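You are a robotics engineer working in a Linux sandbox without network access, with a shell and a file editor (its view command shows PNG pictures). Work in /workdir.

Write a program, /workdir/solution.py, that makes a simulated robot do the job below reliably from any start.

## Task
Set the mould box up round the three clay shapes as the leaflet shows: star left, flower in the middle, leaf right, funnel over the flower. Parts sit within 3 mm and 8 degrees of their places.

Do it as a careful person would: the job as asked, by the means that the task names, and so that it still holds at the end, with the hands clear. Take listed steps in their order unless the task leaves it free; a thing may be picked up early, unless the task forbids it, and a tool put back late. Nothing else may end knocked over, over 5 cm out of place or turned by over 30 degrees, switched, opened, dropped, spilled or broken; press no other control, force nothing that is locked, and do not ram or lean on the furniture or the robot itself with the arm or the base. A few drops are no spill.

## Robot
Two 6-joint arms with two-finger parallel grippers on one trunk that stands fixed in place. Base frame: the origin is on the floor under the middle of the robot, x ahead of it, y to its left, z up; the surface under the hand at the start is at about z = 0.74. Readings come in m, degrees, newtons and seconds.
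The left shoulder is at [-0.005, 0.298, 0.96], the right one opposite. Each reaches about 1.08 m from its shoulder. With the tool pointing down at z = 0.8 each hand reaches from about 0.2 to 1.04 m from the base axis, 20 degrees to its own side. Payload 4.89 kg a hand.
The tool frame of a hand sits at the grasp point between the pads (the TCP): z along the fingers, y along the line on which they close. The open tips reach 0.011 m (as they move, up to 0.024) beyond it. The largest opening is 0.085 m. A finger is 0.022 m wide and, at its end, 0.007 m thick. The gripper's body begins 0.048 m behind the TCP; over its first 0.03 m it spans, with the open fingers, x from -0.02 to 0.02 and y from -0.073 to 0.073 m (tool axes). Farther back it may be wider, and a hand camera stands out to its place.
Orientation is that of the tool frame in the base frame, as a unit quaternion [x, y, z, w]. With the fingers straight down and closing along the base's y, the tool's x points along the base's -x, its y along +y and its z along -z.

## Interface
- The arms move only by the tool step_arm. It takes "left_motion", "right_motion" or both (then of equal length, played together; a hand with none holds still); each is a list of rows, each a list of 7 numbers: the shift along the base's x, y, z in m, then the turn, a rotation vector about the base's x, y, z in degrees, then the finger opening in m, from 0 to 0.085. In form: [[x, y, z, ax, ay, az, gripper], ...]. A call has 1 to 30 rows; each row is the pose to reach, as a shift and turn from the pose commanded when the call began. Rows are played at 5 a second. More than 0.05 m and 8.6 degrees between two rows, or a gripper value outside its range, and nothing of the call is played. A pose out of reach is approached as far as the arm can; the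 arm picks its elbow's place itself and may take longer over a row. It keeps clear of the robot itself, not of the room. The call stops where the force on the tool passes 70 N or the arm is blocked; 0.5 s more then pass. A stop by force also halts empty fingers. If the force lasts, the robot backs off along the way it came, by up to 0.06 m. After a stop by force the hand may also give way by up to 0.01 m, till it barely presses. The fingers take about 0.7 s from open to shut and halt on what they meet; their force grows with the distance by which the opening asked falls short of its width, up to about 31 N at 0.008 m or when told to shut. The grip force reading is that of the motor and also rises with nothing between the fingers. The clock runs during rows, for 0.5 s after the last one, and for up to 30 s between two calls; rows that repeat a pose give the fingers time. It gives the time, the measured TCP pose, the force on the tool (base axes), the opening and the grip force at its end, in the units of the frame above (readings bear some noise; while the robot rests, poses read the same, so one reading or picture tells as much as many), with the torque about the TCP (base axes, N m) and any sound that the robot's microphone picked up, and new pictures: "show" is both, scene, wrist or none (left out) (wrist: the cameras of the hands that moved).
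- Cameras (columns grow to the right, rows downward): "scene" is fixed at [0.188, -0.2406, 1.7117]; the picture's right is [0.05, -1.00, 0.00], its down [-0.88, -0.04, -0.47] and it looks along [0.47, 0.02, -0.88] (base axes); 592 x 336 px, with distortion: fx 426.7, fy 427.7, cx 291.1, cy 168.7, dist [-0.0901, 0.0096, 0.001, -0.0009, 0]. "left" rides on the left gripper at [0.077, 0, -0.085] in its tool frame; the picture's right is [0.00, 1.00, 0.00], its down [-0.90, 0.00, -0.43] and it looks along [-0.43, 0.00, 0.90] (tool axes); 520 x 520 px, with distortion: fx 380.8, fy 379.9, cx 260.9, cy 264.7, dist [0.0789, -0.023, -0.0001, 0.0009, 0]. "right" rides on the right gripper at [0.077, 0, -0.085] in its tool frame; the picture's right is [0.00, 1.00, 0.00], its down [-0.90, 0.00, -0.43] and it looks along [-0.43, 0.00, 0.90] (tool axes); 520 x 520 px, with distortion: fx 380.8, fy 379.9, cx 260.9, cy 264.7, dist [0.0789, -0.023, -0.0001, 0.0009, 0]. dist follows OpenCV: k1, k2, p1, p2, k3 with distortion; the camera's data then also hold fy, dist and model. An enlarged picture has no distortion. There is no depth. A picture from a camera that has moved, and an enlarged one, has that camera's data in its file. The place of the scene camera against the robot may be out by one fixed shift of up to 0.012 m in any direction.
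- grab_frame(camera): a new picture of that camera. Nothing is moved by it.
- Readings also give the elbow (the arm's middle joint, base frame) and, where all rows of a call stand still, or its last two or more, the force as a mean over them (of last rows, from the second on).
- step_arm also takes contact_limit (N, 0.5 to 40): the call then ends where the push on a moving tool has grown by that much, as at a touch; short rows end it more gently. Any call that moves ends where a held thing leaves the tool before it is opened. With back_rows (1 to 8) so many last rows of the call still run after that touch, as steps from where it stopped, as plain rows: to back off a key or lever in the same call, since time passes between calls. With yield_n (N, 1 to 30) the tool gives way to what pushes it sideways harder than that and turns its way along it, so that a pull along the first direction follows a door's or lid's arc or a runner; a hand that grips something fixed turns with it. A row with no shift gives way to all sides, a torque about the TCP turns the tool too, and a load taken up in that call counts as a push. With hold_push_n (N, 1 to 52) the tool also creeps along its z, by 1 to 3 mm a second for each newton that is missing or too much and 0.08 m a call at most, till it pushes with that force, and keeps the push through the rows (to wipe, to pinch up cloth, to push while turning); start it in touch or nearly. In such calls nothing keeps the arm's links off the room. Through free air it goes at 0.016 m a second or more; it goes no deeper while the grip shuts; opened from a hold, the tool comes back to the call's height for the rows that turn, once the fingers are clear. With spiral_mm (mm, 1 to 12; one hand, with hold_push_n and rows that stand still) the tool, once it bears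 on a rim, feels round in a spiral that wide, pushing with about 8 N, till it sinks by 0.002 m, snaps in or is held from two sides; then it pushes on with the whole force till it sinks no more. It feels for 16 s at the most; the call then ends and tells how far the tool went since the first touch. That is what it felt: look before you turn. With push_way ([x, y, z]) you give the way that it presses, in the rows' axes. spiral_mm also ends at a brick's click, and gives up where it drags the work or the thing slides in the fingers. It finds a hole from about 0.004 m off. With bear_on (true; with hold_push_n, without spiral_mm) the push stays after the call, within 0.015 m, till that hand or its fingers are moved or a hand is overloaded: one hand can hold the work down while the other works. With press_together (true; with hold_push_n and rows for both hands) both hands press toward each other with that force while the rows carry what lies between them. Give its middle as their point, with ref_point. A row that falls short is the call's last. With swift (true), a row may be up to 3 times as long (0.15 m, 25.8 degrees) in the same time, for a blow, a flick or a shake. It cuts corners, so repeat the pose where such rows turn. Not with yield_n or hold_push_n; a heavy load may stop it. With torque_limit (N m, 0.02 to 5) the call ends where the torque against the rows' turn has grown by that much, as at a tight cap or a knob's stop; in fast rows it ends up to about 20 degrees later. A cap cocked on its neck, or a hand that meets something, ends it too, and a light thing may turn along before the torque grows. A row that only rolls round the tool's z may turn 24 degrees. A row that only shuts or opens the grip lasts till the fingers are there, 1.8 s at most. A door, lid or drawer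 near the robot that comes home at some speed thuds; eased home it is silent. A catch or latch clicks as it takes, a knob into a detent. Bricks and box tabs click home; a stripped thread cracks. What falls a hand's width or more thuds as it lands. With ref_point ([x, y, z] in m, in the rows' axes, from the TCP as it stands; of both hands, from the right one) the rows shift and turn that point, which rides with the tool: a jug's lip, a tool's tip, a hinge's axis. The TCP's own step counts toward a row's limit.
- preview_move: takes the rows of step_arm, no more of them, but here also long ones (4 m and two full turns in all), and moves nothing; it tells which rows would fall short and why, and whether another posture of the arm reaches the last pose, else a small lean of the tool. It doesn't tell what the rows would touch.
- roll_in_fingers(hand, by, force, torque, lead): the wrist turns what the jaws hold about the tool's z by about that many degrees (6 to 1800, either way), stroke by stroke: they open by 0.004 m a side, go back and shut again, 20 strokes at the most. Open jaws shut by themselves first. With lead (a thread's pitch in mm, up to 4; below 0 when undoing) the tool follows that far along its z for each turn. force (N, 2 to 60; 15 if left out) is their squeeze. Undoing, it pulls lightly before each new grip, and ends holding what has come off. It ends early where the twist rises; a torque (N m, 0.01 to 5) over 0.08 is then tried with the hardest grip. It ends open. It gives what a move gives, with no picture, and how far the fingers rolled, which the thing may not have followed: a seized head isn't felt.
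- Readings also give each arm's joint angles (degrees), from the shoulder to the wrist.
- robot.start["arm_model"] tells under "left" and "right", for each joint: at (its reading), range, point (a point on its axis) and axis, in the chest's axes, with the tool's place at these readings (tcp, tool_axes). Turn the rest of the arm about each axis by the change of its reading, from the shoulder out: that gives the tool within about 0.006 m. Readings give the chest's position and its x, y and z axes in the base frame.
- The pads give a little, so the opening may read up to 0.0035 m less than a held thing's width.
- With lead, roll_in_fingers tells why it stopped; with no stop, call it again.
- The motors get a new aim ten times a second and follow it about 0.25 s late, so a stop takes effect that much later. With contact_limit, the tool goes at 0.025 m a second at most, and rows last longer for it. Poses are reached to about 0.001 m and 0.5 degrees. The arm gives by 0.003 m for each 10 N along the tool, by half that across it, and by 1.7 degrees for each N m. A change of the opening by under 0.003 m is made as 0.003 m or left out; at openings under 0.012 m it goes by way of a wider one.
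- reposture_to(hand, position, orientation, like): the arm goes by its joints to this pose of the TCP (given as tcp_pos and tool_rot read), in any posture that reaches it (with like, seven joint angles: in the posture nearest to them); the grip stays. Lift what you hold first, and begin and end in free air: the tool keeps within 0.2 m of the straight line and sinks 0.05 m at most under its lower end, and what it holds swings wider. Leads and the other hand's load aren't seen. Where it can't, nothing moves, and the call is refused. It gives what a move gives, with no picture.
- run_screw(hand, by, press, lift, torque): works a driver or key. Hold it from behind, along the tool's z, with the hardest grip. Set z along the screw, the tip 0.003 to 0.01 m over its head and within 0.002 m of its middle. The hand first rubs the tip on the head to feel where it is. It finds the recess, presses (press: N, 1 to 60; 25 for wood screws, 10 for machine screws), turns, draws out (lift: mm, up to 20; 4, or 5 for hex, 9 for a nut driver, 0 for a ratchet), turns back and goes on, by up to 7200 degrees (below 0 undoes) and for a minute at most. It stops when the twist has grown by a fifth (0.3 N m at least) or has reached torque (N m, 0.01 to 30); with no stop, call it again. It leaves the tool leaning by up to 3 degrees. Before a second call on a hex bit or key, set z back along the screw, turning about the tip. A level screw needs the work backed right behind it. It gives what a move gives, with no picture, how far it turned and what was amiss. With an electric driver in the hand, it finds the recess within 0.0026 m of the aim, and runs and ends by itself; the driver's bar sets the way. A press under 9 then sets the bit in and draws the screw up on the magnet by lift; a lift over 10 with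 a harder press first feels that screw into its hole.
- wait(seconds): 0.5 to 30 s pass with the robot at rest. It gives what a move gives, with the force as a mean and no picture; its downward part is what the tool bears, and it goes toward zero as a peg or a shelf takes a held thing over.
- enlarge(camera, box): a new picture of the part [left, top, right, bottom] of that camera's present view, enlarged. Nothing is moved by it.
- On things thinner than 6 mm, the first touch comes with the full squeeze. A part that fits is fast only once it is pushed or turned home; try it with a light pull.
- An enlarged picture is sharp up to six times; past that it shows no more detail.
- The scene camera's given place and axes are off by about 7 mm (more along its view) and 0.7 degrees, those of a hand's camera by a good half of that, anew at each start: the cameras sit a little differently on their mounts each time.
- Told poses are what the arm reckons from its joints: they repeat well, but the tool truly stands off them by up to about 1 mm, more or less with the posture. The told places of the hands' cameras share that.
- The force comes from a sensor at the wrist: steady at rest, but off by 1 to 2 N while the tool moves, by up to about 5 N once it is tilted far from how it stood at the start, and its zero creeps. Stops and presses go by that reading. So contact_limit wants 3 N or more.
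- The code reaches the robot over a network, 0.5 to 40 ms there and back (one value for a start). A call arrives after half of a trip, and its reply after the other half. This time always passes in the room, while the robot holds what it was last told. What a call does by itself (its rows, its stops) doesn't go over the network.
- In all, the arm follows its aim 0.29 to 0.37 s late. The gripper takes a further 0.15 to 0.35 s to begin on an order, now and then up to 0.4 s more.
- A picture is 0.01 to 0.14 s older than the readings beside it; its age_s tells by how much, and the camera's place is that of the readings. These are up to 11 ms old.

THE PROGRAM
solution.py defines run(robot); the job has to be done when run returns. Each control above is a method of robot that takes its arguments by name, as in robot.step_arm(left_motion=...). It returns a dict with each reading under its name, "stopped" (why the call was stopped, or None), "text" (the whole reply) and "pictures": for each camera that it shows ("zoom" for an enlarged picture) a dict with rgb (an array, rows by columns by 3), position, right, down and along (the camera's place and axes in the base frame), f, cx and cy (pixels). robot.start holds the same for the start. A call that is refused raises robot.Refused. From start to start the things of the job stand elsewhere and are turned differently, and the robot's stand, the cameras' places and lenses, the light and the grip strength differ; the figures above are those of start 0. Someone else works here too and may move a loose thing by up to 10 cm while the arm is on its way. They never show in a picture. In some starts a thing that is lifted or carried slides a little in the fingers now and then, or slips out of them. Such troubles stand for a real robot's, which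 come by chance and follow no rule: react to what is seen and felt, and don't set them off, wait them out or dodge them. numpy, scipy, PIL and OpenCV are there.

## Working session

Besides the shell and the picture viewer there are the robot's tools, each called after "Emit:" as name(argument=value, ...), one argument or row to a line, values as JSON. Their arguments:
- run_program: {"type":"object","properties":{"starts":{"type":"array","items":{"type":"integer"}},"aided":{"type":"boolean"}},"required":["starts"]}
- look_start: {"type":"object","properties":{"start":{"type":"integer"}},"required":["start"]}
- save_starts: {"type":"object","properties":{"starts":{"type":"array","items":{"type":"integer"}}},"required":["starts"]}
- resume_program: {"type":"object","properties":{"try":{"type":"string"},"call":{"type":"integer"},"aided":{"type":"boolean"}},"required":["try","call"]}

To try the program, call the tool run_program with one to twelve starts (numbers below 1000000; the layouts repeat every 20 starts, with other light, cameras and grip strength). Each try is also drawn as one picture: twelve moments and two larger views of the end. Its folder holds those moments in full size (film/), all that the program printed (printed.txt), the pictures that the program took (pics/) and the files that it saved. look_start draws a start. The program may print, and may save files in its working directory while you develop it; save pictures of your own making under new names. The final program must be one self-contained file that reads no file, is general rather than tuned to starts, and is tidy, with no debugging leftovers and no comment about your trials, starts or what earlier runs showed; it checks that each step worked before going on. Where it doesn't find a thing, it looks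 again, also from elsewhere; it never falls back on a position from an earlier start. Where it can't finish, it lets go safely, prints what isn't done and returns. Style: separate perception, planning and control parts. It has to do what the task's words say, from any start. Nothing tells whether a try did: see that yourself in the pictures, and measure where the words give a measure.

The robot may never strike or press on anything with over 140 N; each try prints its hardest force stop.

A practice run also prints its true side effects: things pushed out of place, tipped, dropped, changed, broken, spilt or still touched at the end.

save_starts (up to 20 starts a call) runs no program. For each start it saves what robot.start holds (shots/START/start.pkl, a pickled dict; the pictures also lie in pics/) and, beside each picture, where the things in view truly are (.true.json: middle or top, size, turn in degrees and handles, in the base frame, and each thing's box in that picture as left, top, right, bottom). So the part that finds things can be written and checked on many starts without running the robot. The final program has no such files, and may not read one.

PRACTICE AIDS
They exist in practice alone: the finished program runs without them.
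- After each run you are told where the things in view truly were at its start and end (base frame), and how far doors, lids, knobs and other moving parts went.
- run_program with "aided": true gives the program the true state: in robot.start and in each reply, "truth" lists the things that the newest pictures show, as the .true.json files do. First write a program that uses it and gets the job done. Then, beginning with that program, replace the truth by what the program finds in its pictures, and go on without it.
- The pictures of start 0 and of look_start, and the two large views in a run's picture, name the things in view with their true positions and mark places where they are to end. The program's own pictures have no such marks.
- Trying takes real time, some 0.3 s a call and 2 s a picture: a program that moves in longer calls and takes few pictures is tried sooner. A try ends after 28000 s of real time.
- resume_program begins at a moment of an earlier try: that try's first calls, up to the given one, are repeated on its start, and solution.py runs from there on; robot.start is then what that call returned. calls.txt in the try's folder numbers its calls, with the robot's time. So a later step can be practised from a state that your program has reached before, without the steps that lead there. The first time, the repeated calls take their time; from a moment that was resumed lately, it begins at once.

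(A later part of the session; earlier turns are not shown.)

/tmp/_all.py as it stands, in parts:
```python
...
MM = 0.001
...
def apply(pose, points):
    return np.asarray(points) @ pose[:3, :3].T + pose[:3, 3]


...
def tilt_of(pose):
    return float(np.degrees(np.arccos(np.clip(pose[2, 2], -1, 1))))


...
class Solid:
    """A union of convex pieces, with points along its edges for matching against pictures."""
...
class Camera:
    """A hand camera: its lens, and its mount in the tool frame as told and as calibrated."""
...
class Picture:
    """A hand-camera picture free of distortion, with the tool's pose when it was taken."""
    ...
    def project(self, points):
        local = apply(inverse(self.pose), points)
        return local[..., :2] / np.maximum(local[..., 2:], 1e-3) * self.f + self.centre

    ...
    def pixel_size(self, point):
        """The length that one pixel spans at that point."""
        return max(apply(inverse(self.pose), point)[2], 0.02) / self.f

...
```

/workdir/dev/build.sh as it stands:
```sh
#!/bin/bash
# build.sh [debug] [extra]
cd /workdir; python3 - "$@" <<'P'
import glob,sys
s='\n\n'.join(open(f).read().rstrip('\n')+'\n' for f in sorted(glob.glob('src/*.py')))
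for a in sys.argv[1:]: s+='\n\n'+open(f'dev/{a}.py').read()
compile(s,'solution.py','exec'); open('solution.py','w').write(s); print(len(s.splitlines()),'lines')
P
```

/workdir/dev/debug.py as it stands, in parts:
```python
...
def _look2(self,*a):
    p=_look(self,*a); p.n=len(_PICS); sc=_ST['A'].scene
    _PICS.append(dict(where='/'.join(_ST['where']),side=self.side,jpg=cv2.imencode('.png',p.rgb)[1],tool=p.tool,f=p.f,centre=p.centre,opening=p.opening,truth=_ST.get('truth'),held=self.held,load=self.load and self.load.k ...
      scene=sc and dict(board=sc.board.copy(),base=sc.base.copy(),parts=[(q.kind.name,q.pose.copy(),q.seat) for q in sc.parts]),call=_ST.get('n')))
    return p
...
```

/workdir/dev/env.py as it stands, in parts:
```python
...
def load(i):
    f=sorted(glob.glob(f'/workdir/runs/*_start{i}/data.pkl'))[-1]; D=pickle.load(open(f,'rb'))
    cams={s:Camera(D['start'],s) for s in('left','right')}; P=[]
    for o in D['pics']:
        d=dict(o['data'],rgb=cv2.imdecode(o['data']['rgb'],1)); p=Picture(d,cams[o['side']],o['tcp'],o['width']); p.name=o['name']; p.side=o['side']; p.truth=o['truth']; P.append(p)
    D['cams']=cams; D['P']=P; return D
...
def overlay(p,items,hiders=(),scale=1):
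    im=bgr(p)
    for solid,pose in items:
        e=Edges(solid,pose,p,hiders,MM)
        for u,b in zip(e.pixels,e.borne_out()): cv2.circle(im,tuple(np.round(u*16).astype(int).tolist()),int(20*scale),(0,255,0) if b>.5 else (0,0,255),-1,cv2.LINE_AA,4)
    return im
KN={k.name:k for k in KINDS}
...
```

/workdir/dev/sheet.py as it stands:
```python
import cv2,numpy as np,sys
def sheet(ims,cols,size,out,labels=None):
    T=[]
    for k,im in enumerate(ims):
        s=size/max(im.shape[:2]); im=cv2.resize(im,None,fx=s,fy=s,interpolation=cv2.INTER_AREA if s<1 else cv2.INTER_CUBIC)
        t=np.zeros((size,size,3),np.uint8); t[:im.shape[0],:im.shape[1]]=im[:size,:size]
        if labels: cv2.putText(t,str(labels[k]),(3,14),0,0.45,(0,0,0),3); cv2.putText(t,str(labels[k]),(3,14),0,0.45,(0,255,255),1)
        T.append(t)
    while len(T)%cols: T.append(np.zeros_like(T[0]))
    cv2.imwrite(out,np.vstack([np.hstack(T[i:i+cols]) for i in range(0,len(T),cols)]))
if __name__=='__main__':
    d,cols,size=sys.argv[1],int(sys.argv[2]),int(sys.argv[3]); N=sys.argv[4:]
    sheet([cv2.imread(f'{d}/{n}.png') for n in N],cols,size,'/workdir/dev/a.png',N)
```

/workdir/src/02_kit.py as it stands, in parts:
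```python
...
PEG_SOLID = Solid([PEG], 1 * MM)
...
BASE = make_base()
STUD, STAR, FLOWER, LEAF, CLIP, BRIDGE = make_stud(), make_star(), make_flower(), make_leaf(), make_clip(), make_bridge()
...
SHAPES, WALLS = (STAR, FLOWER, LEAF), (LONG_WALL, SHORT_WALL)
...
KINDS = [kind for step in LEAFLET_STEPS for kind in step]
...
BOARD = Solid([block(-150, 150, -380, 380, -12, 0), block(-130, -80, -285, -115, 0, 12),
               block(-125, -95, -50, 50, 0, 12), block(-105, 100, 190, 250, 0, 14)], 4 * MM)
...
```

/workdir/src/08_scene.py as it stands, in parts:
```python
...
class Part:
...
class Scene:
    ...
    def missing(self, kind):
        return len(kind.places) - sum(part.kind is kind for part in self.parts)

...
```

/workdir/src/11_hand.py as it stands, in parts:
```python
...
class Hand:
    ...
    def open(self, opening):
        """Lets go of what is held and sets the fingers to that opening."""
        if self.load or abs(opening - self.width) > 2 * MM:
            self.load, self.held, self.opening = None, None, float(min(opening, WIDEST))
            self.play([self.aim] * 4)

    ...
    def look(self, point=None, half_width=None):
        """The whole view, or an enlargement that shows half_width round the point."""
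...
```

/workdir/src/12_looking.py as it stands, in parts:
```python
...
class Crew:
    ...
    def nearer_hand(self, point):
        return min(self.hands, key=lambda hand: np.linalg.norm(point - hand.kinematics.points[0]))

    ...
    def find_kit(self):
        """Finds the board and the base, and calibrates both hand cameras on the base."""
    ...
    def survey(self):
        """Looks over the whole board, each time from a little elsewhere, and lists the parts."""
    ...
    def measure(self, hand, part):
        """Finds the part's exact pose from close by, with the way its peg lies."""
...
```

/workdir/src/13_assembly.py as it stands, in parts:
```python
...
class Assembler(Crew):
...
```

```bash
cd /workdir; cat dev/env.py; cat > dev/surveyonly.py <<'E'
def _assemble(self):
    self.find_kit(); self.survey()
    for part in list(self.scene.parts):
        if part.kind in SHAPES or part.kind is STUD:
            try: self.measure(self.nearer_hand(part.middle), part)
            except Trouble as t: print(t)
    self.right.look()
    print([(p.kind.name[:5],round(tilt_of(p.pose))) for p in self.scene.parts if tilt_of(p.pose)>5],'missing',[k.name for k in KINDS if self.scene.missing(k)])
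Assembler.assemble=_assemble
Assembler.undone=lambda s:[]
E
python3 - <<'E'
import re
s=open('/workdir/dev/debug.py').read()
s=s.replace("scene=sc and dict(board=sc.board.copy(),","scene=sc and dict(clutter=[h.pieces for h in sc.clutter],board=sc.board.copy(),")
open('/workdir/dev/debug.py','w').write(s)
E
dev/build.sh debug surveyonly
```

```text
import glob, pickle, sys, time, os
os.environ.setdefault('OMP_NUM_THREADS','1'); os.environ.setdefault('OPENBLAS_NUM_THREADS','1')
_src=''.join(open(f).read()+'\n\n' for f in sorted(glob.glob('/workdir/src/*.py')))
open('/tmp/_all.py','w').write(_src)
exec(compile(_src,'/tmp/_all.py','exec'))
from sheet import sheet
np.set_printoptions(suppress=True,linewidth=200,precision=3)
def load(i):
    f=sorted(glob.glob(f'/workdir/runs/*_start{i}/data.pkl'))[-1]; D=pickle.load(open(f,'rb'))
    cams={s:Camera(D['start'],s) for s in('left','right')}; P=[]
    for o in D['pics']:
        d=dict(o['data'],rgb=cv2.imdecode(o['data']['rgb'],1)); p=Picture(d,cams[o['side']],o['tcp'],o['width']); p.name=o['name']; p.side=o['side']; p.truth=o['truth']; P.append(p)
    D['cams']=cams; D['P']=P; return D
def bgr(p): return p.rgb[:,:,::-1].copy()
STARTS=[0,1,2,3,4,6,9,10,11,12,13,15,16,19]
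def calib(D,verbose=False):
    B=flat_pose(*D['B']); out={}
    for s,c in D['cams'].items():
        f=calibrate(c,shifted(B,[.003,-.002,.002]),[p for p in D['P'] if p.name=='calib' and p.side==s],[p for p in D['P'] if p.name=='tile' and p.side==s][-1]); out[s]=f
        if verbose: print(s,((f.pose[:3,3]-D['B'])*1e3).round(2),round(yaw_of(f.pose),2),round(f.support,2),((c.mount-c.told_mount)[:3,3]*1e3).round(1),turn_between(c.told_mount,c.mount).round(2),end=' | ')
    if verbose: print()
    return out
def overlay(p,items,hiders=(),scale=1):
    im=bgr(p)
    for solid,pose in items:
        e=Edges(solid,pose,p,hiders,MM)
        for u,b in zip(e.pixels,e.borne_out()): cv2.circle(im,tuple(np.round(u*16).astype(int).tolist()),int(20*scale),(0,255,0) if b>.5 else (0,0,255),-1,cv2.LINE_AA,4)
    return im
KN={k.name:k for k in KINDS}
def groups(D):
    P=[p for p in D['P'] if p.name.startswith('close') and 'wall' not in p.name]; out=[]
    for p in P:
        n=p.name.split()[-1]; ts=[t for t in p.truth if n in t['name']]
        if not ts:
            if out and out[-1][0]==n: out[-1][2].append(p)
            continue
        t=min(ts,key=lambda t:np.linalg.norm(p.project(np.array(t['centre']))-260))
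        if out and out[-1][0]==n and out[-1][1]['centre']==t['centre']: out[-1][2].append(p)
        else: out.append((n,t,[p]))
    return out
2048 lines
```

Emit:
run_program(
  starts=[0,1,2,3,4,6,7,8,9,10,11,12],
  aided=true,
)

```text
start 0: the program ran to its end; ended at 143 s after 64 calls; force stops 0; side effects: none; picture: runs/010_start0/film.png
truly, at the start (base frame, m): cream clay star middle [0.461, -0.365, 0.751], turned 156.0 degrees; brown clay flower middle [0.603, -0.4, 0.763], turned 55.0 degrees; grey clay leaf middle [0.563, -0.27, 0.765], turned -90.0 degrees; pink key stud middle [0.484, -0.271, 0.752], turned -31.0 degrees; pink key stud middle [0.554, -0.222, 0.764], turned -168.0 degrees; long blue wall middle [0.583, 0.09, 0.781], turned -90.0 degrees; long blue wall middle [0.693, 0.09, 0.781], turned -90.0 degrees; short blue wall middle [0.748, 0.09, 0.781], turned -90.0 degrees; short blue wall middle [0.638, 0.09, 0.781], turned -90.0 degrees; orange corner clip middle [0.788, -0.293, 0.761], turned 80.0 degrees; orange corner clip middle [0.636, -0.342, 0.761], turned -90.0 degrees; orange corner clip middle [0.635, -0.269, 0.761], turned 131.0 degrees; orange corner clip middle [0.802, -0.228, 0.761], turned 14.0 degrees; white funnel bridge middle [0.744, -0.44, 0.773], turned 17.0 degrees; yellow t-shirt middle [0.667, -0.625, 0.775], its own corners (two of the hem, then the upper outer ends) [[0.587, -0.62, 0.742], [0.662, -0.602, 0.741], [0.684, -0.723, 0.741], [0.607, -0.552, 0.743]], the middle of its top edge [0.759, -0.677, 0.742], 17% lying open; black mould base middle [0.678, -0.13, 0.763], turned -90.0 degrees
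truly, at the end (base frame, m): cream clay star middle [0.461, -0.365, 0.751], turned 156.0 degrees; brown clay flower middle [0.603, -0.4, 0.763], turned 55.0 degrees; grey clay leaf middle [0.563, -0.27, 0.765], turned -90.0 degrees; pink key stud middle [0.484, -0.271, 0.752], turned -31.0 degrees; pink key stud middle [0.554, -0.222, 0.764], turned -168.0 degrees; long blue wall middle [0.583, 0.09, 0.781], turned -90.0 degrees; long blue wall middle [0.693, 0.09, 0.781], turned -90.0 degrees; short blue wall middle [0.748, 0.09, 0.781], turned -90.0 degrees; short blue wall middle [0.638, 0.09, 0.781], turned -90.0 degrees; orange corner clip middle [0.788, -0.293, 0.761], turned 80.0 degrees; orange corner clip middle [0.636, -0.342, 0.761], turned -90.0 degrees; orange corner clip middle [0.635, -0.269, 0.761], turned 131.0 degrees; orange corner clip middle [0.802, -0.228, 0.761], turned 14.0 degrees; white funnel bridge middle [0.744, -0.44, 0.773], turned 17.0 degrees; yellow t-shirt middle [0.667, -0.625, 0.775], its own corners (two of the hem, then the upper outer ends) [[0.587, -0.62, 0.742], [0.662, -0.602, 0.741], [0.684, -0.723, 0.741], [0.607, -0.552, 0.743]], the middle of its top edge [0.759, -0.677, 0.742], 17% lying open
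[('flowe', 34)] missing []
The mould box is set up.

start 1: the program ran to its end; ended at 161 s after 66 calls; force stops 0; side effects: none; picture: runs/010_start1/film.png
truly, at the start (base frame, m): cream clay star middle [0.492, -0.155, 0.75], turned -11.0 degrees; brown clay flower middle [0.613, -0.24, 0.765], turned -90.0 degrees; grey clay leaf middle [0.541, -0.148, 0.752], turned 8.0 degrees; pink key stud middle [0.586, 0.134, 0.764], turned -21.0 degrees; pink key stud middle [0.585, 0.104, 0.764], turned 68.0 degrees; long blue wall middle [0.633, 0.24, 0.781], turned -90.0 degrees; long blue wall middle [0.743, 0.24, 0.781], turned -90.0 degrees; short blue wall middle [0.798, 0.24, 0.781], turned -90.0 degrees; short blue wall middle [0.688, 0.24, 0.781], turned -90.0 degrees; orange corner clip middle [0.746, -0.16, 0.761], turned 18.0 degrees; orange corner clip middle [0.83, -0.152, 0.761], turned 27.0 degrees; orange corner clip middle [0.685, -0.183, 0.761], turned -169.0 degrees; orange corner clip middle [0.854, -0.019, 0.761], turned -166.0 degrees; white funnel bridge middle [0.795, -0.285, 0.773], turned -75.0 degrees; yellow t-shirt middle [0.717, -0.475, 0.775], its own corners (two of the hem, then the upper outer ends) [[0.637, -0.47, 0.742], [0.712, -0.452, 0.741], [0.734, -0.573, 0.741], [0.656, -0.402, 0.743]], the middle of its top edge [0.809, -0.527, 0.742], 17% lying open; black mould base middle [0.728, 0.02, 0.763], turned -90.0 degrees
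truly, at the end (base frame, m): cream clay star middle [0.492, -0.155, 0.75], turned -11.0 degrees; brown clay flower middle [0.613, -0.24, 0.765], turned -90.0 degrees; grey clay leaf middle [0.541, -0.148, 0.752], turned 8.0 degrees; pink key stud middle [0.635, 0.103, 0.758], turned 58.0 degrees; pink key stud middle [0.585, 0.104, 0.764], turned 68.0 degrees; long blue wall middle [0.633, 0.24, 0.781], turned -90.0 degrees; long blue wall middle [0.743, 0.24, 0.781], turned -90.0 degrees; short blue wall middle [0.688, 0.24, 0.781], turned -90.0 degrees; orange corner clip middle [0.746, -0.16, 0.761], turned 18.0 degrees; orange corner clip middle [0.83, -0.152, 0.761], turned 27.0 degrees; orange corner clip middle [0.685, -0.183, 0.761], turned -169.0 degrees; orange corner clip middle [0.854, -0.019, 0.761], turned -166.0 degrees; white funnel bridge middle [0.795, -0.285, 0.773], turned -75.0 degrees; yellow t-shirt middle [0.717, -0.475, 0.775], its own corners (two of the hem, then the upper outer ends) [[0.637, -0.47, 0.742], [0.712, -0.452, 0.741], [0.734, -0.573, 0.741], [0.656, -0.402, 0.743]], the middle of its top edge [0.809, -0.527, 0.742], 17% lying open
the stud is no longer where it was
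[('star', 36), ('leaf', 180)] missing ['stud']
The mould box is set up.

start 2: the program ran to its end; ended at 157 s after 66 calls; force stops 0; side effects: none; picture: runs/010_start2/film.png
truly, at the start (base frame, m): cream clay star middle [0.606, -0.206, 0.762], turned 31.0 degrees; brown clay flower middle [0.482, -0.36, 0.751], turned 178.0 degrees; grey clay leaf middle [0.465, -0.13, 0.751], turned -2.0 degrees; pink key stud middle [0.503, -0.257, 0.752], turned 54.0 degrees; pink key stud middle [0.551, 0.001, 0.764], turned -38.0 degrees; long blue wall middle [0.583, 0.14, 0.781], turned -90.0 degrees; long blue wall middle [0.693, 0.14, 0.781], turned -90.0 degrees; short blue wall middle [0.748, 0.14, 0.781], turned -90.0 degrees; short blue wall middle [0.638, 0.14, 0.781], turned -90.0 degrees; orange corner clip middle [0.801, -0.079, 0.761], turned -18.0 degrees; orange corner clip middle [0.718, -0.21, 0.761], turned -80.0 degrees; orange corner clip middle [0.792, -0.22, 0.761], turned -101.0 degrees; orange corner clip middle [0.706, -0.292, 0.761], turned -90.0 degrees; white funnel bridge middle [0.782, -0.351, 0.773], turned -171.0 degrees; yellow t-shirt middle [0.667, -0.575, 0.775], its own corners (two of the hem, then the upper outer ends) [[0.587, -0.57, 0.742], [0.662, -0.552, 0.741], [0.684, -0.673, 0.741], [0.607, -0.502, 0.743]], the middle of its top edge [0.759, -0.627, 0.742], 17% lying open; black mould base middle [0.678, -0.08, 0.763], turned -90.0 degrees
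truly, at the end (base frame, m): cream clay star middle [0.606, -0.206, 0.762], turned 31.0 degrees; brown clay flower middle [0.482, -0.36, 0.751], turned 178.0 degrees; grey clay leaf middle [0.465, -0.13, 0.751], turned -2.0 degrees; pink key stud middle [0.503, -0.257, 0.752], turned 54.0 degrees; pink key stud middle [0.551, 0.001, 0.764], turned -38.0 degrees; long blue wall middle [0.583, 0.14, 0.781], turned -90.0 degrees; long blue wall middle [0.693, 0.14, 0.781], turned -90.0 degrees; short blue wall middle [0.748, 0.14, 0.781], turned -90.0 degrees; short blue wall middle [0.638, 0.14, 0.781], turned -90.0 degrees; orange corner clip middle [0.801, -0.079, 0.761], turned -18.0 degrees; orange corner clip middle [0.718, -0.21, 0.761], turned -80.0 degrees; orange corner clip middle [0.792, -0.22, 0.761], turned -101.0 degrees; orange corner clip middle [0.706, -0.292, 0.761], turned -90.0 degrees; white funnel bridge middle [0.782, -0.351, 0.773], turned -171.0 degrees; yellow t-shirt middle [0.667, -0.575, 0.775], its own corners (two of the hem, then the upper outer ends) [[0.587, -0.57, 0.742], [0.662, -0.552, 0.741], [0.684, -0.673, 0.741], [0.607, -0.502, 0.743]], the middle of its top edge [0.759, -0.627, 0.742], 17% lying open
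[('flowe', 180), ('leaf', 179), ('star', 37)] missing []
The mould box is set up.

start 3: the program ran to its end; ended at 164 s after 68 calls; force stops 0; side effects: none; picture: runs/010_start3/film.png
truly, at the start (base frame, m): cream clay star middle [0.452, -0.177, 0.752], turned -151.0 degrees; brown clay flower middle [0.422, -0.243, 0.751], turned -131.0 degrees; grey clay leaf middle [0.477, -0.01, 0.764], turned -93.0 degrees; pink key stud middle [0.458, 0.073, 0.752], turned 16.0 degrees; pink key stud middle [0.51, 0.133, 0.764], turned 75.0 degrees; long blue wall middle [0.533, 0.24, 0.781], turned -90.0 degrees; long blue wall middle [0.643, 0.24, 0.781], turned -90.0 degrees; short blue wall middle [0.698, 0.24, 0.781], turned -90.0 degrees; short blue wall middle [0.588, 0.24, 0.781], turned -90.0 degrees; orange corner clip middle [0.585, -0.122, 0.761], turned -90.0 degrees; orange corner clip middle [0.617, -0.181, 0.761], turned -121.0 degrees; orange corner clip middle [0.655, -0.122, 0.761], turned -90.0 degrees; orange corner clip middle [0.712, -0.191, 0.761], turned -56.0 degrees; white funnel bridge middle [0.599, -0.28, 0.773], turned 132.0 degrees; black mould base middle [0.628, 0.02, 0.763], turned -90.0 degrees; mould parts board middle [0.618, 0.02, 0.753], turned -90.0 degrees
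truly, at the end (base frame, m): cream clay star middle [0.452, -0.177, 0.752], turned -151.0 degrees; brown clay flower middle [0.422, -0.243, 0.751], turned -131.0 degrees; grey clay leaf middle [0.477, -0.01, 0.764], turned -93.0 degrees; pink key stud middle [0.458, 0.073, 0.752], turned 16.0 degrees; pink key stud middle [0.51, 0.133, 0.764], turned 75.0 degrees; long blue wall middle [0.533, 0.24, 0.781], turned -90.0 degrees; long blue wall middle [0.643, 0.24, 0.781], turned -90.0 degrees; short blue wall middle [0.698, 0.24, 0.781], turned -90.0 degrees; short blue wall middle [0.588, 0.24, 0.781], turned -90.0 degrees; orange corner clip middle [0.585, -0.122, 0.761], turned -90.0 degrees; orange corner clip middle [0.617, -0.181, 0.761], turned -121.0 degrees; orange corner clip middle [0.655, -0.122, 0.761], turned -90.0 degrees; orange corner clip middle [0.712, -0.191, 0.761], turned -56.0 degrees; white funnel bridge middle [0.599, -0.28, 0.773], turned 132.0 degrees; yellow t-shirt middle [0.617, -0.475, 0.775], its own corners (two of the hem, then the upper outer ends) [[0.536, -0.47, 0.742], [0.612, -0.452, 0.741], [0.633, -0.573, 0.741], [0.556, -0.402, 0.743]], the middle of its top edge [0.709, -0.528, 0.742], 17% lying open
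[('leaf', 6), ('star', 44)] missing []
The mould box is set up.

start 4: the program ran to its end; ended at 173 s after 72 calls; force stops 0; side effects: none; picture: runs/010_start4/film.png
truly, at the start (base frame, m): cream clay star middle [0.492, -0.285, 0.751], turned -52.0 degrees; brown clay flower middle [0.584, -0.431, 0.763], turned -60.0 degrees; grey clay leaf middle [0.492, -0.223, 0.752], turned -44.0 degrees; pink key stud middle [0.501, 0.016, 0.752], turned 59.0 degrees; pink key stud middle [0.549, -0.021, 0.764], turned 146.0 degrees; long blue wall middle [0.583, 0.14, 0.781], turned -90.0 degrees; long blue wall middle [0.693, 0.14, 0.781], turned -90.0 degrees; short blue wall middle [0.748, 0.14, 0.781], turned -90.0 degrees; short blue wall middle [0.638, 0.14, 0.781], turned -90.0 degrees; orange corner clip middle [0.642, -0.211, 0.761], turned -164.0 degrees; orange corner clip middle [0.789, -0.27, 0.761], turned -66.0 degrees; orange corner clip middle [0.779, -0.166, 0.761], turned -8.0 degrees; orange corner clip middle [0.71, -0.284, 0.761], turned -155.0 degrees; white funnel bridge middle [0.767, -0.356, 0.773], turned 81.0 degrees; yellow t-shirt middle [0.667, -0.575, 0.775], its own corners (two of the hem, then the upper outer ends) [[0.587, -0.57, 0.742], [0.662, -0.552, 0.741], [0.684, -0.673, 0.741], [0.607, -0.502, 0.743]], the middle of its top edge [0.759, -0.627, 0.742], 17% lying open; black mould base middle [0.678, -0.08, 0.763], turned -90.0 degrees
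truly, at the end (base frame, m): cream clay star middle [0.492, -0.285, 0.751], turned -52.0 degrees; brown clay flower middle [0.584, -0.431, 0.763], turned -60.0 degrees; grey clay leaf middle [0.492, -0.223, 0.752], turned -44.0 degrees; pink key stud middle [0.501, 0.016, 0.752], turned 59.0 degrees; pink key stud middle [0.549, -0.021, 0.764], turned 146.0 degrees; long blue wall middle [0.583, 0.14, 0.781], turned -90.0 degrees; long blue wall middle [0.693, 0.14, 0.781], turned -90.0 degrees; short blue wall middle [0.748, 0.14, 0.781], turned -90.0 degrees; short blue wall middle [0.638, 0.14, 0.781], turned -90.0 degrees; orange corner clip middle [0.642, -0.211, 0.761], turned -164.0 degrees; orange corner clip middle [0.789, -0.27, 0.761], turned -66.0 degrees; orange corner clip middle [0.779, -0.166, 0.761], turned -8.0 degrees; orange corner clip middle [0.71, -0.284, 0.761], turned -155.0 degrees; white funnel bridge middle [0.704, -0.354, 0.773], turned 82.0 degrees; yellow t-shirt middle [0.667, -0.575, 0.775], its own corners (two of the hem, then the upper outer ends) [[0.587, -0.57, 0.742], [0.662, -0.552, 0.741], [0.684, -0.673, 0.741], [0.607, -0.502, 0.743]], the middle of its top edge [0.759, -0.627, 0.742], 17% lying open
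[('leaf', 87)] missing []
The mould box is set up.

start 6: the program ran to its end; ended at 168 s after 68 calls; force stops 0; side effects: none; picture: runs/010_start6/film.png
truly, at the start (base frame, m): cream clay star middle [0.551, -0.22, 0.75], turned -133.0 degrees; brown clay flower middle [0.51, -0.282, 0.751], turned 66.0 degrees; grey clay leaf middle [0.514, -0.1, 0.752], turned -163.0 degrees; pink key stud middle [0.561, -0.169, 0.752], turned 90.0 degrees; pink key stud middle [0.557, 0.064, 0.752], turned 45.0 degrees; long blue wall middle [0.633, 0.19, 0.781], turned -90.0 degrees; long blue wall middle [0.743, 0.19, 0.781], turned -90.0 degrees; short blue wall middle [0.798, 0.19, 0.781], turned -90.0 degrees; short blue wall middle [0.688, 0.19, 0.781], turned -90.0 degrees; orange corner clip middle [0.846, -0.246, 0.761], turned -135.0 degrees; orange corner clip middle [0.686, -0.242, 0.761], turned -90.0 degrees; orange corner clip middle [0.763, -0.223, 0.761], turned 66.0 degrees; orange corner clip middle [0.85, 0.053, 0.761], turned 88.0 degrees; white funnel bridge middle [0.7, -0.385, 0.773], turned 103.0 degrees; yellow t-shirt middle [0.717, -0.525, 0.775], its own corners (two of the hem, then the upper outer ends) [[0.637, -0.52, 0.742], [0.712, -0.502, 0.741], [0.734, -0.623, 0.741], [0.656, -0.452, 0.743]], the middle of its top edge [0.809, -0.577, 0.742], 17% lying open; black mould base middle [0.728, -0.03, 0.763], turned -90.0 degrees
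truly, at the end (base frame, m): cream clay star middle [0.551, -0.22, 0.75], turned -133.0 degrees; brown clay flower middle [0.51, -0.282, 0.751], turned 66.0 degrees; grey clay leaf middle [0.514, -0.1, 0.752], turned -163.0 degrees; pink key stud middle [0.561, -0.169, 0.752], turned 90.0 degrees; pink key stud middle [0.557, 0.064, 0.752], turned 45.0 degrees; long blue wall middle [0.633, 0.19, 0.781], turned -90.0 degrees; long blue wall middle [0.743, 0.19, 0.781], turned -90.0 degrees; short blue wall middle [0.688, 0.19, 0.781], turned -90.0 degrees; orange corner clip middle [0.846, -0.246, 0.761], turned -135.0 degrees; orange corner clip middle [0.686, -0.242, 0.761], turned -90.0 degrees; orange corner clip middle [0.763, -0.223, 0.761], turned 66.0 degrees; orange corner clip middle [0.85, 0.053, 0.761], turned 88.0 degrees; white funnel bridge middle [0.7, -0.385, 0.773], turned 103.0 degrees; yellow t-shirt middle [0.717, -0.525, 0.775], its own corners (two of the hem, then the upper outer ends) [[0.637, -0.52, 0.742], [0.712, -0.502, 0.741], [0.734, -0.623, 0.741], [0.656, -0.452, 0.743]], the middle of its top edge [0.809, -0.577, 0.742], 17% lying open
[('clip', 41), ('star', 37), ('leaf', 180)] missing []
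The mould box is set up.

start 7: the program ran to its end; ended at 157 s after 66 calls; force stops 0; side effects: none; picture: runs/010_start7/film.png
truly, at the start (base frame, m): cream clay star middle [0.513, -0.18, 0.765], turned -90.0 degrees; brown clay flower middle [0.535, -0.346, 0.763], turned 85.0 degrees; grey clay leaf middle [0.513, -0.12, 0.765], turned -90.0 degrees; pink key stud middle [0.458, -0.093, 0.752], turned -73.0 degrees; pink key stud middle [0.471, -0.009, 0.764], turned 116.0 degrees; long blue wall middle [0.533, 0.24, 0.781], turned -90.0 degrees; long blue wall middle [0.643, 0.24, 0.781], turned -90.0 degrees; short blue wall middle [0.698, 0.24, 0.781], turned -90.0 degrees; short blue wall middle [0.588, 0.24, 0.781], turned -90.0 degrees; orange corner clip middle [0.582, -0.126, 0.761], turned 178.0 degrees; orange corner clip middle [0.586, -0.192, 0.761], turned -90.0 degrees; orange corner clip middle [0.752, -0.095, 0.761], turned -104.0 degrees; orange corner clip middle [0.723, -0.15, 0.761], turned -93.0 degrees; white funnel bridge middle [0.671, -0.261, 0.773], turned -136.0 degrees; black mould base middle [0.628, 0.02, 0.763], turned -90.0 degrees; mould parts board middle [0.618, 0.02, 0.753], turned -90.0 degrees
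truly, at the end (base frame, m): cream clay star middle [0.513, -0.18, 0.765], turned -90.0 degrees; brown clay flower middle [0.535, -0.346, 0.763], turned 85.0 degrees; grey clay leaf middle [0.513, -0.12, 0.765], turned -90.0 degrees; pink key stud middle [0.458, -0.093, 0.752], turned -73.0 degrees; pink key stud middle [0.471, -0.009, 0.764], turned 116.0 degrees; long blue wall middle [0.533, 0.24, 0.781], turned -90.0 degrees; long blue wall middle [0.643, 0.24, 0.781], turned -90.0 degrees; short blue wall middle [0.698, 0.24, 0.781], turned -90.0 degrees; short blue wall middle [0.588, 0.24, 0.781], turned -90.0 degrees; orange corner clip middle [0.582, -0.126, 0.761], turned 178.0 degrees; orange corner clip middle [0.586, -0.192, 0.761], turned -90.0 degrees; orange corner clip middle [0.752, -0.095, 0.761], turned -104.0 degrees; orange corner clip middle [0.723, -0.15, 0.761], turned -93.0 degrees; white funnel bridge middle [0.671, -0.261, 0.773], turned -136.0 degrees; yellow t-shirt middle [0.617, -0.475, 0.775], its own corners (two of the hem, then the upper outer ends) [[0.537, -0.47, 0.742], [0.612, -0.452, 0.741], [0.634, -0.573, 0.741], [0.556, -0.402, 0.743]], the middle of its top edge [0.709, -0.527, 0.742], 17% lying open
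[('bridg', 88)] missing []
The mould box is set up.

start 8: the program ran to its end; ended at 153 s after 68 calls; force stops 0; side effects: none; picture: runs/010_start8/film.png
truly, at the start (base frame, m): cream clay star middle [0.538, -0.312, 0.751], turned 6.0 degrees; brown clay flower middle [0.613, -0.34, 0.765], turned -90.0 degrees; grey clay leaf middle [0.54, -0.219, 0.751], turned -69.0 degrees; pink key stud middle [0.612, -0.137, 0.764], turned -23.0 degrees; pink key stud middle [0.653, -0.268, 0.764], turned 41.0 degrees; long blue wall middle [0.633, 0.14, 0.781], turned -90.0 degrees; long blue wall middle [0.743, 0.14, 0.781], turned -90.0 degrees; short blue wall middle [0.798, 0.14, 0.781], turned -90.0 degrees; short blue wall middle [0.688, 0.14, 0.781], turned -90.0 degrees; orange corner clip middle [0.822, -0.212, 0.761], turned -33.0 degrees; orange corner clip middle [0.699, -0.216, 0.761], turned -175.0 degrees; orange corner clip middle [0.845, -0.071, 0.761], turned -23.0 degrees; orange corner clip middle [0.756, -0.278, 0.761], turned 158.0 degrees; white funnel bridge middle [0.742, -0.404, 0.773], turned -141.0 degrees; yellow t-shirt middle [0.717, -0.575, 0.775], its own corners (two of the hem, then the upper outer ends) [[0.637, -0.57, 0.742], [0.712, -0.552, 0.741], [0.734, -0.673, 0.741], [0.657, -0.502, 0.743]], the middle of its top edge [0.809, -0.627, 0.742], 17% lying open; black mould base middle [0.728, -0.08, 0.763], turned -90.0 degrees
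truly, at the end (base frame, m): cream clay star middle [0.538, -0.312, 0.751], turned 6.0 degrees; brown clay flower middle [0.613, -0.34, 0.765], turned -90.0 degrees; grey clay leaf middle [0.54, -0.219, 0.751], turned -69.0 degrees; pink key stud middle [0.612, -0.137, 0.764], turned -23.0 degrees; pink key stud middle [0.653, -0.268, 0.764], turned 41.0 degrees; long blue wall middle [0.633, 0.14, 0.781], turned -90.0 degrees; long blue wall middle [0.743, 0.14, 0.781], turned -90.0 degrees; short blue wall middle [0.798, 0.14, 0.781], turned -90.0 degrees; short blue wall middle [0.688, 0.14, 0.781], turned -90.0 degrees; orange corner clip middle [0.822, -0.212, 0.761], turned -33.0 degrees; orange corner clip middle [0.699, -0.216, 0.761], turned -175.0 degrees; orange corner clip middle [0.845, -0.071, 0.761], turned -23.0 degrees; orange corner clip middle [0.756, -0.278, 0.761], turned 158.0 degrees; white funnel bridge middle [0.742, -0.404, 0.773], turned -141.0 degrees; yellow t-shirt middle [0.717, -0.575, 0.775], its own corners (two of the hem, then the upper outer ends) [[0.637, -0.57, 0.742], [0.712, -0.552, 0.741], [0.734, -0.673, 0.741], [0.657, -0.502, 0.743]], the middle of its top edge [0.809, -0.627, 0.742], 17% lying open
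[] missing []
The mould box is set up.

start 9: the program ran to its end; ended at 165 s after 67 calls; force stops 0; side effects: none; picture: runs/010_start9/film.png
truly, at the start (base frame, m): cream clay star middle [0.613, -0.23, 0.765], turned -90.0 degrees; brown clay flower middle [0.648, -0.388, 0.763], turned 115.0 degrees; grey clay leaf middle [0.553, -0.201, 0.752], turned 95.0 degrees; pink key stud middle [0.582, 0.076, 0.764], turned 77.0 degrees; pink key stud middle [0.578, -0.022, 0.764], turned -141.0 degrees; long blue wall middle [0.633, 0.19, 0.781], turned -90.0 degrees; long blue wall middle [0.743, 0.19, 0.781], turned -90.0 degrees; short blue wall middle [0.798, 0.19, 0.781], turned -90.0 degrees; short blue wall middle [0.688, 0.19, 0.781], turned -90.0 degrees; orange corner clip middle [0.702, -0.173, 0.761], turned -78.0 degrees; orange corner clip middle [0.685, -0.242, 0.761], turned -90.0 degrees; orange corner clip middle [0.812, -0.165, 0.761], turned -11.0 degrees; orange corner clip middle [0.844, -0.252, 0.761], turned -167.0 degrees; white funnel bridge middle [0.75, -0.361, 0.773], turned -124.0 degrees; black mould base middle [0.728, -0.03, 0.763], turned -90.0 degrees; mould parts board middle [0.718, -0.03, 0.753], turned -90.0 degrees
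truly, at the end (base frame, m): cream clay star middle [0.613, -0.23, 0.765], turned -90.0 degrees; brown clay flower middle [0.648, -0.388, 0.763], turned 115.0 degrees; grey clay leaf middle [0.553, -0.201, 0.752], turned 95.0 degrees; pink key stud middle [0.582, 0.076, 0.764], turned 77.0 degrees; pink key stud middle [0.578, -0.022, 0.764], turned -141.0 degrees; long blue wall middle [0.633, 0.19, 0.781], turned -90.0 degrees; long blue wall middle [0.743, 0.19, 0.781], turned -90.0 degrees; short blue wall middle [0.798, 0.19, 0.781], turned -90.0 degrees; short blue wall middle [0.688, 0.19, 0.781], turned -90.0 degrees; orange corner clip middle [0.702, -0.173, 0.761], turned -78.0 degrees; orange corner clip middle [0.685, -0.242, 0.761], turned -90.0 degrees; orange corner clip middle [0.812, -0.165, 0.761], turned -11.0 degrees; orange corner clip middle [0.844, -0.252, 0.761], turned -167.0 degrees; white funnel bridge middle [0.75, -0.361, 0.773], turned -124.0 degrees; yellow t-shirt middle [0.717, -0.525, 0.775], its own corners (two of the hem, then the upper outer ends) [[0.636, -0.52, 0.742], [0.712, -0.502, 0.741], [0.733, -0.623, 0.741], [0.656, -0.452, 0.743]], the middle of its top edge [0.809, -0.578, 0.742], 17% lying open
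[('clip', 91), ('leaf', 31)] missing []
The mould box is set up.

start 10: the program ran to its end; ended at 147 s after 64 calls; force stops 0; side effects: none; picture: runs/010_start10/film.png
truly, at the start (base frame, m): cream clay star middle [0.47, -0.214, 0.751], turned 0.0 degrees; brown clay flower middle [0.475, -0.286, 0.751], turned -10.0 degrees; grey clay leaf middle [0.563, -0.1, 0.763], turned 110.0 degrees; pink key stud middle [0.474, -0.168, 0.752], turned 142.0 degrees; pink key stud middle [0.466, -0.13, 0.752], turned 32.0 degrees; long blue wall middle [0.583, 0.19, 0.781], turned -90.0 degrees; long blue wall middle [0.693, 0.19, 0.781], turned -90.0 degrees; short blue wall middle [0.748, 0.19, 0.781], turned -90.0 degrees; short blue wall middle [0.638, 0.19, 0.781], turned -90.0 degrees; orange corner clip middle [0.637, -0.209, 0.761], turned 60.0 degrees; orange corner clip middle [0.801, -0.104, 0.761], turned -88.0 degrees; orange corner clip middle [0.79, 0.157, 0.761], turned 77.0 degrees; orange corner clip middle [0.773, -0.17, 0.761], turned 92.0 degrees; white funnel bridge middle [0.781, -0.333, 0.773], turned -52.0 degrees; yellow t-shirt middle [0.667, -0.525, 0.775], its own corners (two of the hem, then the upper outer ends) [[0.587, -0.52, 0.742], [0.662, -0.502, 0.741], [0.684, -0.623, 0.741], [0.606, -0.452, 0.743]], the middle of its top edge [0.759, -0.577, 0.742], 17% lying open; black mould base middle [0.678, -0.03, 0.763], turned -90.0 degrees
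truly, at the end (base frame, m): cream clay star middle [0.47, -0.214, 0.751], turned 0.0 degrees; brown clay flower middle [0.475, -0.286, 0.751], turned -10.0 degrees; grey clay leaf middle [0.563, -0.1, 0.763], turned 110.0 degrees; pink key stud middle [0.474, -0.168, 0.752], turned 142.0 degrees; pink key stud middle [0.466, -0.13, 0.752], turned 32.0 degrees; long blue wall middle [0.583, 0.19, 0.781], turned -90.0 degrees; long blue wall middle [0.693, 0.19, 0.781], turned -90.0 degrees; short blue wall middle [0.638, 0.19, 0.781], turned -90.0 degrees; orange corner clip middle [0.637, -0.209, 0.761], turned 60.0 degrees; orange corner clip middle [0.801, -0.104, 0.761], turned -88.0 degrees; orange corner clip middle [0.79, 0.157, 0.761], turned 77.0 degrees; orange corner clip middle [0.773, -0.17, 0.761], turned 92.0 degrees; white funnel bridge middle [0.781, -0.333, 0.773], turned -52.0 degrees; yellow t-shirt middle [0.667, -0.525, 0.775], its own corners (two of the hem, then the upper outer ends) [[0.587, -0.52, 0.742], [0.662, -0.502, 0.741], [0.684, -0.623, 0.741], [0.606, -0.452, 0.743]], the middle of its top edge [0.759, -0.577, 0.742], 17% lying open
[('flowe', 180)] missing []
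The mould box is set up.

start 11: the program ran to its end; ended at 168 s after 68 calls; force stops 0; side effects: none; picture: runs/010_start11/film.png
truly, at the start (base frame, m): cream clay star middle [0.428, -0.143, 0.751], turned -60.0 degrees; brown clay flower middle [0.446, -0.248, 0.751], turned -95.0 degrees; grey clay leaf middle [0.45, -0.005, 0.752], turned 58.0 degrees; pink key stud middle [0.479, 0.019, 0.764], turned -4.0 degrees; pink key stud middle [0.496, 0.077, 0.764], turned -25.0 degrees; long blue wall middle [0.533, 0.24, 0.781], turned -90.0 degrees; long blue wall middle [0.643, 0.24, 0.781], turned -90.0 degrees; short blue wall middle [0.698, 0.24, 0.781], turned -90.0 degrees; short blue wall middle [0.588, 0.24, 0.781], turned -90.0 degrees; orange corner clip middle [0.585, -0.122, 0.761], turned -90.0 degrees; orange corner clip middle [0.738, -0.155, 0.761], turned -110.0 degrees; orange corner clip middle [0.574, -0.182, 0.761], turned -121.0 degrees; orange corner clip middle [0.678, -0.116, 0.761], turned -127.0 degrees; white funnel bridge middle [0.689, -0.314, 0.773], turned -172.0 degrees; black mould base middle [0.628, 0.02, 0.763], turned -90.0 degrees; mould parts board middle [0.618, 0.02, 0.753], turned -90.0 degrees
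truly, at the end (base frame, m): cream clay star middle [0.428, -0.143, 0.751], turned -60.0 degrees; brown clay flower middle [0.446, -0.248, 0.751], turned -95.0 degrees; grey clay leaf middle [0.45, -0.005, 0.752], turned 58.0 degrees; pink key stud middle [0.479, 0.019, 0.764], turned -4.0 degrees; pink key stud middle [0.496, 0.077, 0.764], turned -25.0 degrees; long blue wall middle [0.533, 0.24, 0.781], turned -90.0 degrees; long blue wall middle [0.643, 0.24, 0.781], turned -90.0 degrees; short blue wall middle [0.588, 0.24, 0.781], turned -90.0 degrees; orange corner clip middle [0.585, -0.122, 0.761], turned -90.0 degrees; orange corner clip middle [0.738, -0.155, 0.761], turned -110.0 degrees; orange corner clip middle [0.574, -0.182, 0.761], turned -121.0 degrees; orange corner clip middle [0.678, -0.116, 0.761], turned -127.0 degrees; white funnel bridge middle [0.689, -0.314, 0.773], turned -172.0 degrees; yellow t-shirt middle [0.617, -0.475, 0.775], its own corners (two of the hem, then the upper outer ends) [[0.536, -0.47, 0.742], [0.612, -0.452, 0.741], [0.633, -0.573, 0.741], [0.556, -0.402, 0.743]], the middle of its top edge [0.709, -0.528, 0.742], 17% lying open
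[('leaf', 88), ('star', 180)] missing []
The mould box is set up.

start 12: the program ran to its end; ended at 159 s after 68 calls; force stops 0; side effects: none; picture: runs/010_start12/film.png
truly, at the start (base frame, m): cream clay star middle [0.476, -0.246, 0.751], turned 139.0 degrees; brown clay flower middle [0.633, -0.32, 0.763], turned 105.0 degrees; grey clay leaf middle [0.603, -0.181, 0.765], turned -69.0 degrees; pink key stud middle [0.578, 0.073, 0.764], turned -112.0 degrees; pink key stud middle [0.555, 0.04, 0.764], turned -173.0 degrees; long blue wall middle [0.583, 0.19, 0.781], turned -90.0 degrees; long blue wall middle [0.693, 0.19, 0.781], turned -90.0 degrees; short blue wall middle [0.748, 0.19, 0.781], turned -90.0 degrees; short blue wall middle [0.638, 0.19, 0.781], turned -90.0 degrees; orange corner clip middle [0.795, 0.05, 0.761], turned 173.0 degrees; orange corner clip middle [0.665, -0.163, 0.761], turned -85.0 degrees; orange corner clip middle [0.795, -0.17, 0.761], turned -14.0 degrees; orange corner clip middle [0.807, -0.08, 0.761], turned 84.0 degrees; white funnel bridge middle [0.776, -0.332, 0.773], turned 28.0 degrees; yellow t-shirt middle [0.667, -0.525, 0.775], its own corners (two of the hem, then the upper outer ends) [[0.587, -0.52, 0.742], [0.662, -0.502, 0.741], [0.684, -0.623, 0.741], [0.606, -0.452, 0.743]], the middle of its top edge [0.759, -0.577, 0.742], 17% lying open; black mould base middle [0.678, -0.03, 0.763], turned -90.0 degrees
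truly, at the end (base frame, m): cream clay star middle [0.476, -0.246, 0.751], turned 139.0 degrees; brown clay flower middle [0.633, -0.32, 0.763], turned 105.0 degrees; grey clay leaf middle [0.603, -0.181, 0.765], turned -69.0 degrees; pink key stud middle [0.578, 0.073, 0.764], turned -112.0 degrees; pink key stud middle [0.555, 0.04, 0.764], turned -173.0 degrees; long blue wall middle [0.583, 0.19, 0.781], turned -90.0 degrees; long blue wall middle [0.693, 0.19, 0.781], turned -90.0 degrees; short blue wall middle [0.748, 0.19, 0.781], turned -90.0 degrees; short blue wall middle [0.638, 0.19, 0.781], turned -90.0 degrees; orange corner clip middle [0.795, 0.05, 0.761], turned 173.0 degrees; orange corner clip middle [0.665, -0.163, 0.761], turned -85.0 degrees; orange corner clip middle [0.795, -0.17, 0.761], turned -14.0 degrees; orange corner clip middle [0.807, -0.08, 0.761], turned 84.0 degrees; white funnel bridge middle [0.776, -0.332, 0.773], turned 28.0 degrees; yellow t-shirt middle [0.667, -0.525, 0.775], its own corners (two of the hem, then the upper outer ends) [[0.587, -0.52, 0.742], [0.662, -0.502, 0.741], [0.684, -0.623, 0.741], [0.606, -0.452, 0.743]], the middle of its top edge [0.759, -0.577, 0.742], 17% lying open
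[('leaf', 57)] missing []
The mould box is set up.
```

```bash
cd /workdir; cat > dev/rec.py <<'E'
from env import *
SOL={k.name:k.solid for k in KINDS}; SOL.update(base=BASE,board=BOARD,peg=PEG_SOLID)
def rec(run,i):
    f=sorted(glob.glob(f'/workdir/runs/{run}_start{i}/rec.pkl'))[-1]; R=pickle.load(open(f,'rb'))
    cams={s:Camera(R['start'],s) for s in('left','right')}
    for s in cams: cams[s].mount=R['mounts'][s]
    P=[]
    for n,o in enumerate(R['pics']):
        p=Picture.__new__(Picture); p.camera=cams[o['side']]; p.opening=o['opening']; p.tool=o['tool']; p.f=o['f']; p.centre=o['centre']
        p.rgb=cv2.imdecode(o['jpg'],1); p.size=np.array(p.rgb.shape[1::-1]); p._blurred={}; p.o=o; p.n=n; P.append(p)
    R['P']=P; R['cams']=cams; R['log']=open(f.replace('rec.pkl','log.txt')).read(); return R
def scene_of(p):
    s=p.o['scene']; sc=Scene(s['board'].copy(),s['base'].copy(),[Solid([q.reshape(3,-1,3) for q in h],10*MM) for h in s.get('clutter',[])])
    sc.parts=[Part(KN[n],q.copy(),seat) for n,q,seat in s['parts']]; return sc
def show_fits(R,ks,out='a.png',size=330,cols=4,crop=True):
    ims=[];lab=[]
    for k in ks:
        n,pics,p0,p1=R['fits'][k]
        for j in pics[:4]:
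            p=R['P'][j]; c=apply(p1,SOL[n].centre); h=int(max(40,(SOL[n].radius+.012)/p.pixel_size(c))); u=p.project(c)
            if crop and h<200:
                q=Picture.__new__(Picture); q.__dict__.update(p.__dict__); z=size/(2*h); M=np.array([[z,0,-z*(u[0]-h)],[0,z,-z*(u[1]-h)]])
                q.rgb=cv2.warpAffine(p.rgb,M,(size,size),flags=cv2.INTER_CUBIC); q.f=p.f*z; q.centre=(p.centre-(u-h))*z; q.size=np.array([size,size]); q._blurred={}
                ims.append(overlay(q,[(SOL[n],p1)],scale=.8))
            else: ims.append(overlay(p,[(SOL[n],p1)]))
            lab.append(f'fit{k} {n} p{j}')
    return ims,lab
class FakeRobot:
    def __init__(s,start): s.start=start
def hands_of(R):
    hs=[Hand(FakeRobot(R['start']),s) for s in('left','right')]
    for h in hs: h.camera=R['cams'][h.side]
    return hs
E
cat dev/sheet.py; for i in 6 7 9; do echo == $i; grep -E "search.*(clip|bridge)" runs/010_start$i/log.txt | cut -c1-150; done; grep -h "kit base" runs/010*/log.txt | cut -c1-120
```

```text
import cv2,numpy as np,sys
def sheet(ims,cols,size,out,labels=None):
    T=[]
    for k,im in enumerate(ims):
        s=size/max(im.shape[:2]); im=cv2.resize(im,None,fx=s,fy=s,interpolation=cv2.INTER_AREA if s<1 else cv2.INTER_CUBIC)
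        t=np.zeros((size,size,3),np.uint8); t[:im.shape[0],:im.shape[1]]=im[:size,:size]
        if labels: cv2.putText(t,str(labels[k]),(3,14),0,0.45,(0,0,0),3); cv2.putText(t,str(labels[k]),(3,14),0,0.45,(0,255,255),1)
        T.append(t)
    while len(T)%cols: T.append(np.zeros_like(T[0]))
    cv2.imwrite(out,np.vstack([np.hstack(T[i:i+cols]) for i in range(0,len(T),cols)]))
if __name__=='__main__':
    d,cols,size=sys.argv[1],int(sys.argv[2]),int(sys.argv[3]); N=sys.argv[4:]
    sheet([cv2.imread(f'{d}/{n}.png') for n in N],cols,size,'/workdir/dev/a.png',N)
== 6
[88s cpu5]    search 14 clip [ 840. -241.  760.] pics [17, 15, 18] sup 0.90/1.00 [ 846.4 -235.6  750.2] t0.6 y-134.6
[88s cpu6]    search 15 clip [ 766. -226.  760.] pics [17, 16, 18] sup 0.89/1.00 [ 767.1 -232.7  751. ] t0.3 y66.2
[88s cpu7]    search 16 clip [ 683. -240.  760.] pics [18, 16, 17] sup 0.91/1.00 [ 677.8 -234.9  751. ] t0.8 y-89.9
[88s cpu8]    search 17 clip [ 763. -448.  751.] pics [16] sup 0.52/1.00 [ 733.9 -453.1  764.5] t90.3 y-23.0
[88s cpu8]    search 18 clip [805.  61. 797.] pics [18] sup 0.71/1.00 [806.2  55.8 791.8] t41.1 y53.8
[88s cpu13]    search 22 bridge [ 703. -386.  763.] pics [16, 17, 15] sup 0.74/1.00 [ 700.  -384.9  751.1] t0.1 y12.6
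[88s cpu16]    search 25 bridge [ 515. -101.  753.] pics [17, 14, 18] sup 0.32/1.00 [ 582.1 -157.1  745.6] t111.3 y-85.6
[88s cpu19]    search 28 bridge [ 548. -222.  757.] pics [15, 17, 18] sup 0.42/1.00 [ 569.3 -264.9  761.6] t98.2 y90.2
[88s cpu20]    search 31 bridge [647. 227. 761.] pics [13] sup 0.64/1.00 [677.  202.3 764.5] t89.9 y89.2
== 7
[88s cpu5]    search 14 clip [ 721. -147.  760.] pics [17, 15, 14] sup 0.89/1.00 [ 716.  -141.8  751.4] t0.7 y-93.6
[88s cpu6]    search 15 clip [745. -93. 761.] pics [17, 14] sup 0.88/1.00 [746.8 -85.7 751.7] t1.3 y-104.7
[88s cpu7]    search 16 clip [ 585. -124.  761.] pics [17, 15, 14] sup 0.83/1.00 [ 589.8 -118.8  751.4] t0.9 y178.4
[88s cpu8]    search 17 clip [ 583. -190.  760.] pics [18, 16, 17] sup 0.90/1.00 [ 578.2 -185.2  751.3] t0.7 y-89.9
[88s cpu13]    search 21 bridge [ 674. -262.  764.] pics [16, 17, 15] sup 0.73/1.00 [ 671.5 -261.   751.3] t0.5 y-46.4
[88s cpu16]    search 24 bridge [ 513. -119.  769.] pics [17, 15, 14] sup 0.48/0.86 [ 469.1 -177.8  738.2] t84.3 y90.3
[88s cpu19]    search 27 bridge [ 515. -179.  768.] pics [18, 16, 17] sup 0.53/1.00 [ 471.  -147.7  756.7] t108.6 y90.0
[88s cpu20]    search 30 bridge [552. 281. 762.] pics [13] sup 0.74/1.00 [571.4 259.7 801.5] t87.6 y79.2
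[88s cpu21]    search 33 bridge [474. 291. 755.] pics [13, 12] sup 0.33/1.00 [518.2 264.4 820.7] t162.3 y90.7
[88s cpu23]    search 36 bridge [596. 284. 763.] pics [13, 12] sup 0.42/1.00 [621.7 241.7 787.1] t125.8 y-44.3
== 9
[86s cpu6]    search 14 clip [ 809. -166.  761.] pics [17, 16, 14] sup 0.80/1.00 [ 803.1 -170.6  751. ] t1.1 y-11.0
[86s cpu6]    search 15 clip [ 842. -248.  759.] pics [18] sup 0.84/1.00 [ 850.8 -250.9  761.8] t91.0 y-76.6
[86s cpu7]    search 16 clip [ 699. -170.  761.] pics [17, 15, 14] sup 0.82/1.00 [ 692.3 -166.8  751.8] t1.3 y-78.3
[86s cpu8]    search 17 clip [ 683. -240.  761.] pics [18, 16, 17] sup 0.86/1.00 [ 677.9 -235.1  751.1] t1.5 y-90.0
[86s cpu9]    search 18 clip [ 806. -248.  796.] pics [17] sup 0.62/1.00 [ 815.  -246.1  793.7] t69.5 y-33.3
[86s cpu14]    search 22 bridge [ 752. -361.  764.] pics [16, 17, 15] sup 0.55/1.00 [ 750.3 -360.6  751.4] t1.0 y145.8
[86s cpu17]    search 25 bridge [ 611. -230.  766.] pics [18, 16, 17] sup 0.43/1.00 [ 568.7 -243.8  754.4] t96.9 y90.1
[86s cpu20]    search 28 bridge [ 552. -201.  763.] pics [15, 17, 14] sup 0.41/1.00 [ 569.4 -234.2  761.3] t97.8 y90.0
[54s cpu2] kit base [ 678.8 -129.6  773.2] t0.1 y0.0 board [ 668.  -130.4  751.1] t0.0 y-0.0
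[58s cpu2] kit base [728.4  20.5 774. ] t0.1 y-0.0 board [718.   21.  751.7] t0.0 y-0.1
[56s cpu2] kit base [677.5 -30.1 773.7] t0.3 y0.0 board [666.  -30.7 751.4] t0.0 y-0.0
[57s cpu2] kit base [628.4  20.  774. ] t0.1 y0.0 board [617.4  19.6 751.9] t0.0 y-0.2
[56s cpu2] kit base [678.5 -29.8 774.8] t0.1 y-0.0 board [668.4 -31.  752.4] t0.0 y0.1
[56s cpu2] kit base [678.7 -79.9 774.1] t0.0 y0.1 board [668.7 -80.  751.9] t0.0 y-0.0
[56s cpu2] kit base [628.3  20.  773.6] t0.1 y-0.0 board [618.   19.5 751.2] t0.0 y-0.0
[56s cpu2] kit base [678.4 -79.7 773.7] t0.0 y-0.0 board [667.5 -80.1 751.4] t0.0 y-0.1
[57s cpu2] kit base [727.3 -29.8 773.4] t0.2 y-0.1 board [716.9 -29.6 751.1] t0.0 y-0.0
[57s cpu2] kit base [628.1  20.4 773.9] t0.1 y-0.0 board [617.7  19.7 751.4] t0.0 y0.1
[55s cpu2] kit base [728.4 -79.3 773.8] t0.1 y0.1 board [718.1 -79.2 751.6] t0.0 y-0.0
[56s cpu2] kit base [728.1 -30.  774.2] t0.1 y-0.1 board [717.6 -30.3 752. ] t0.0 y-0.0
```

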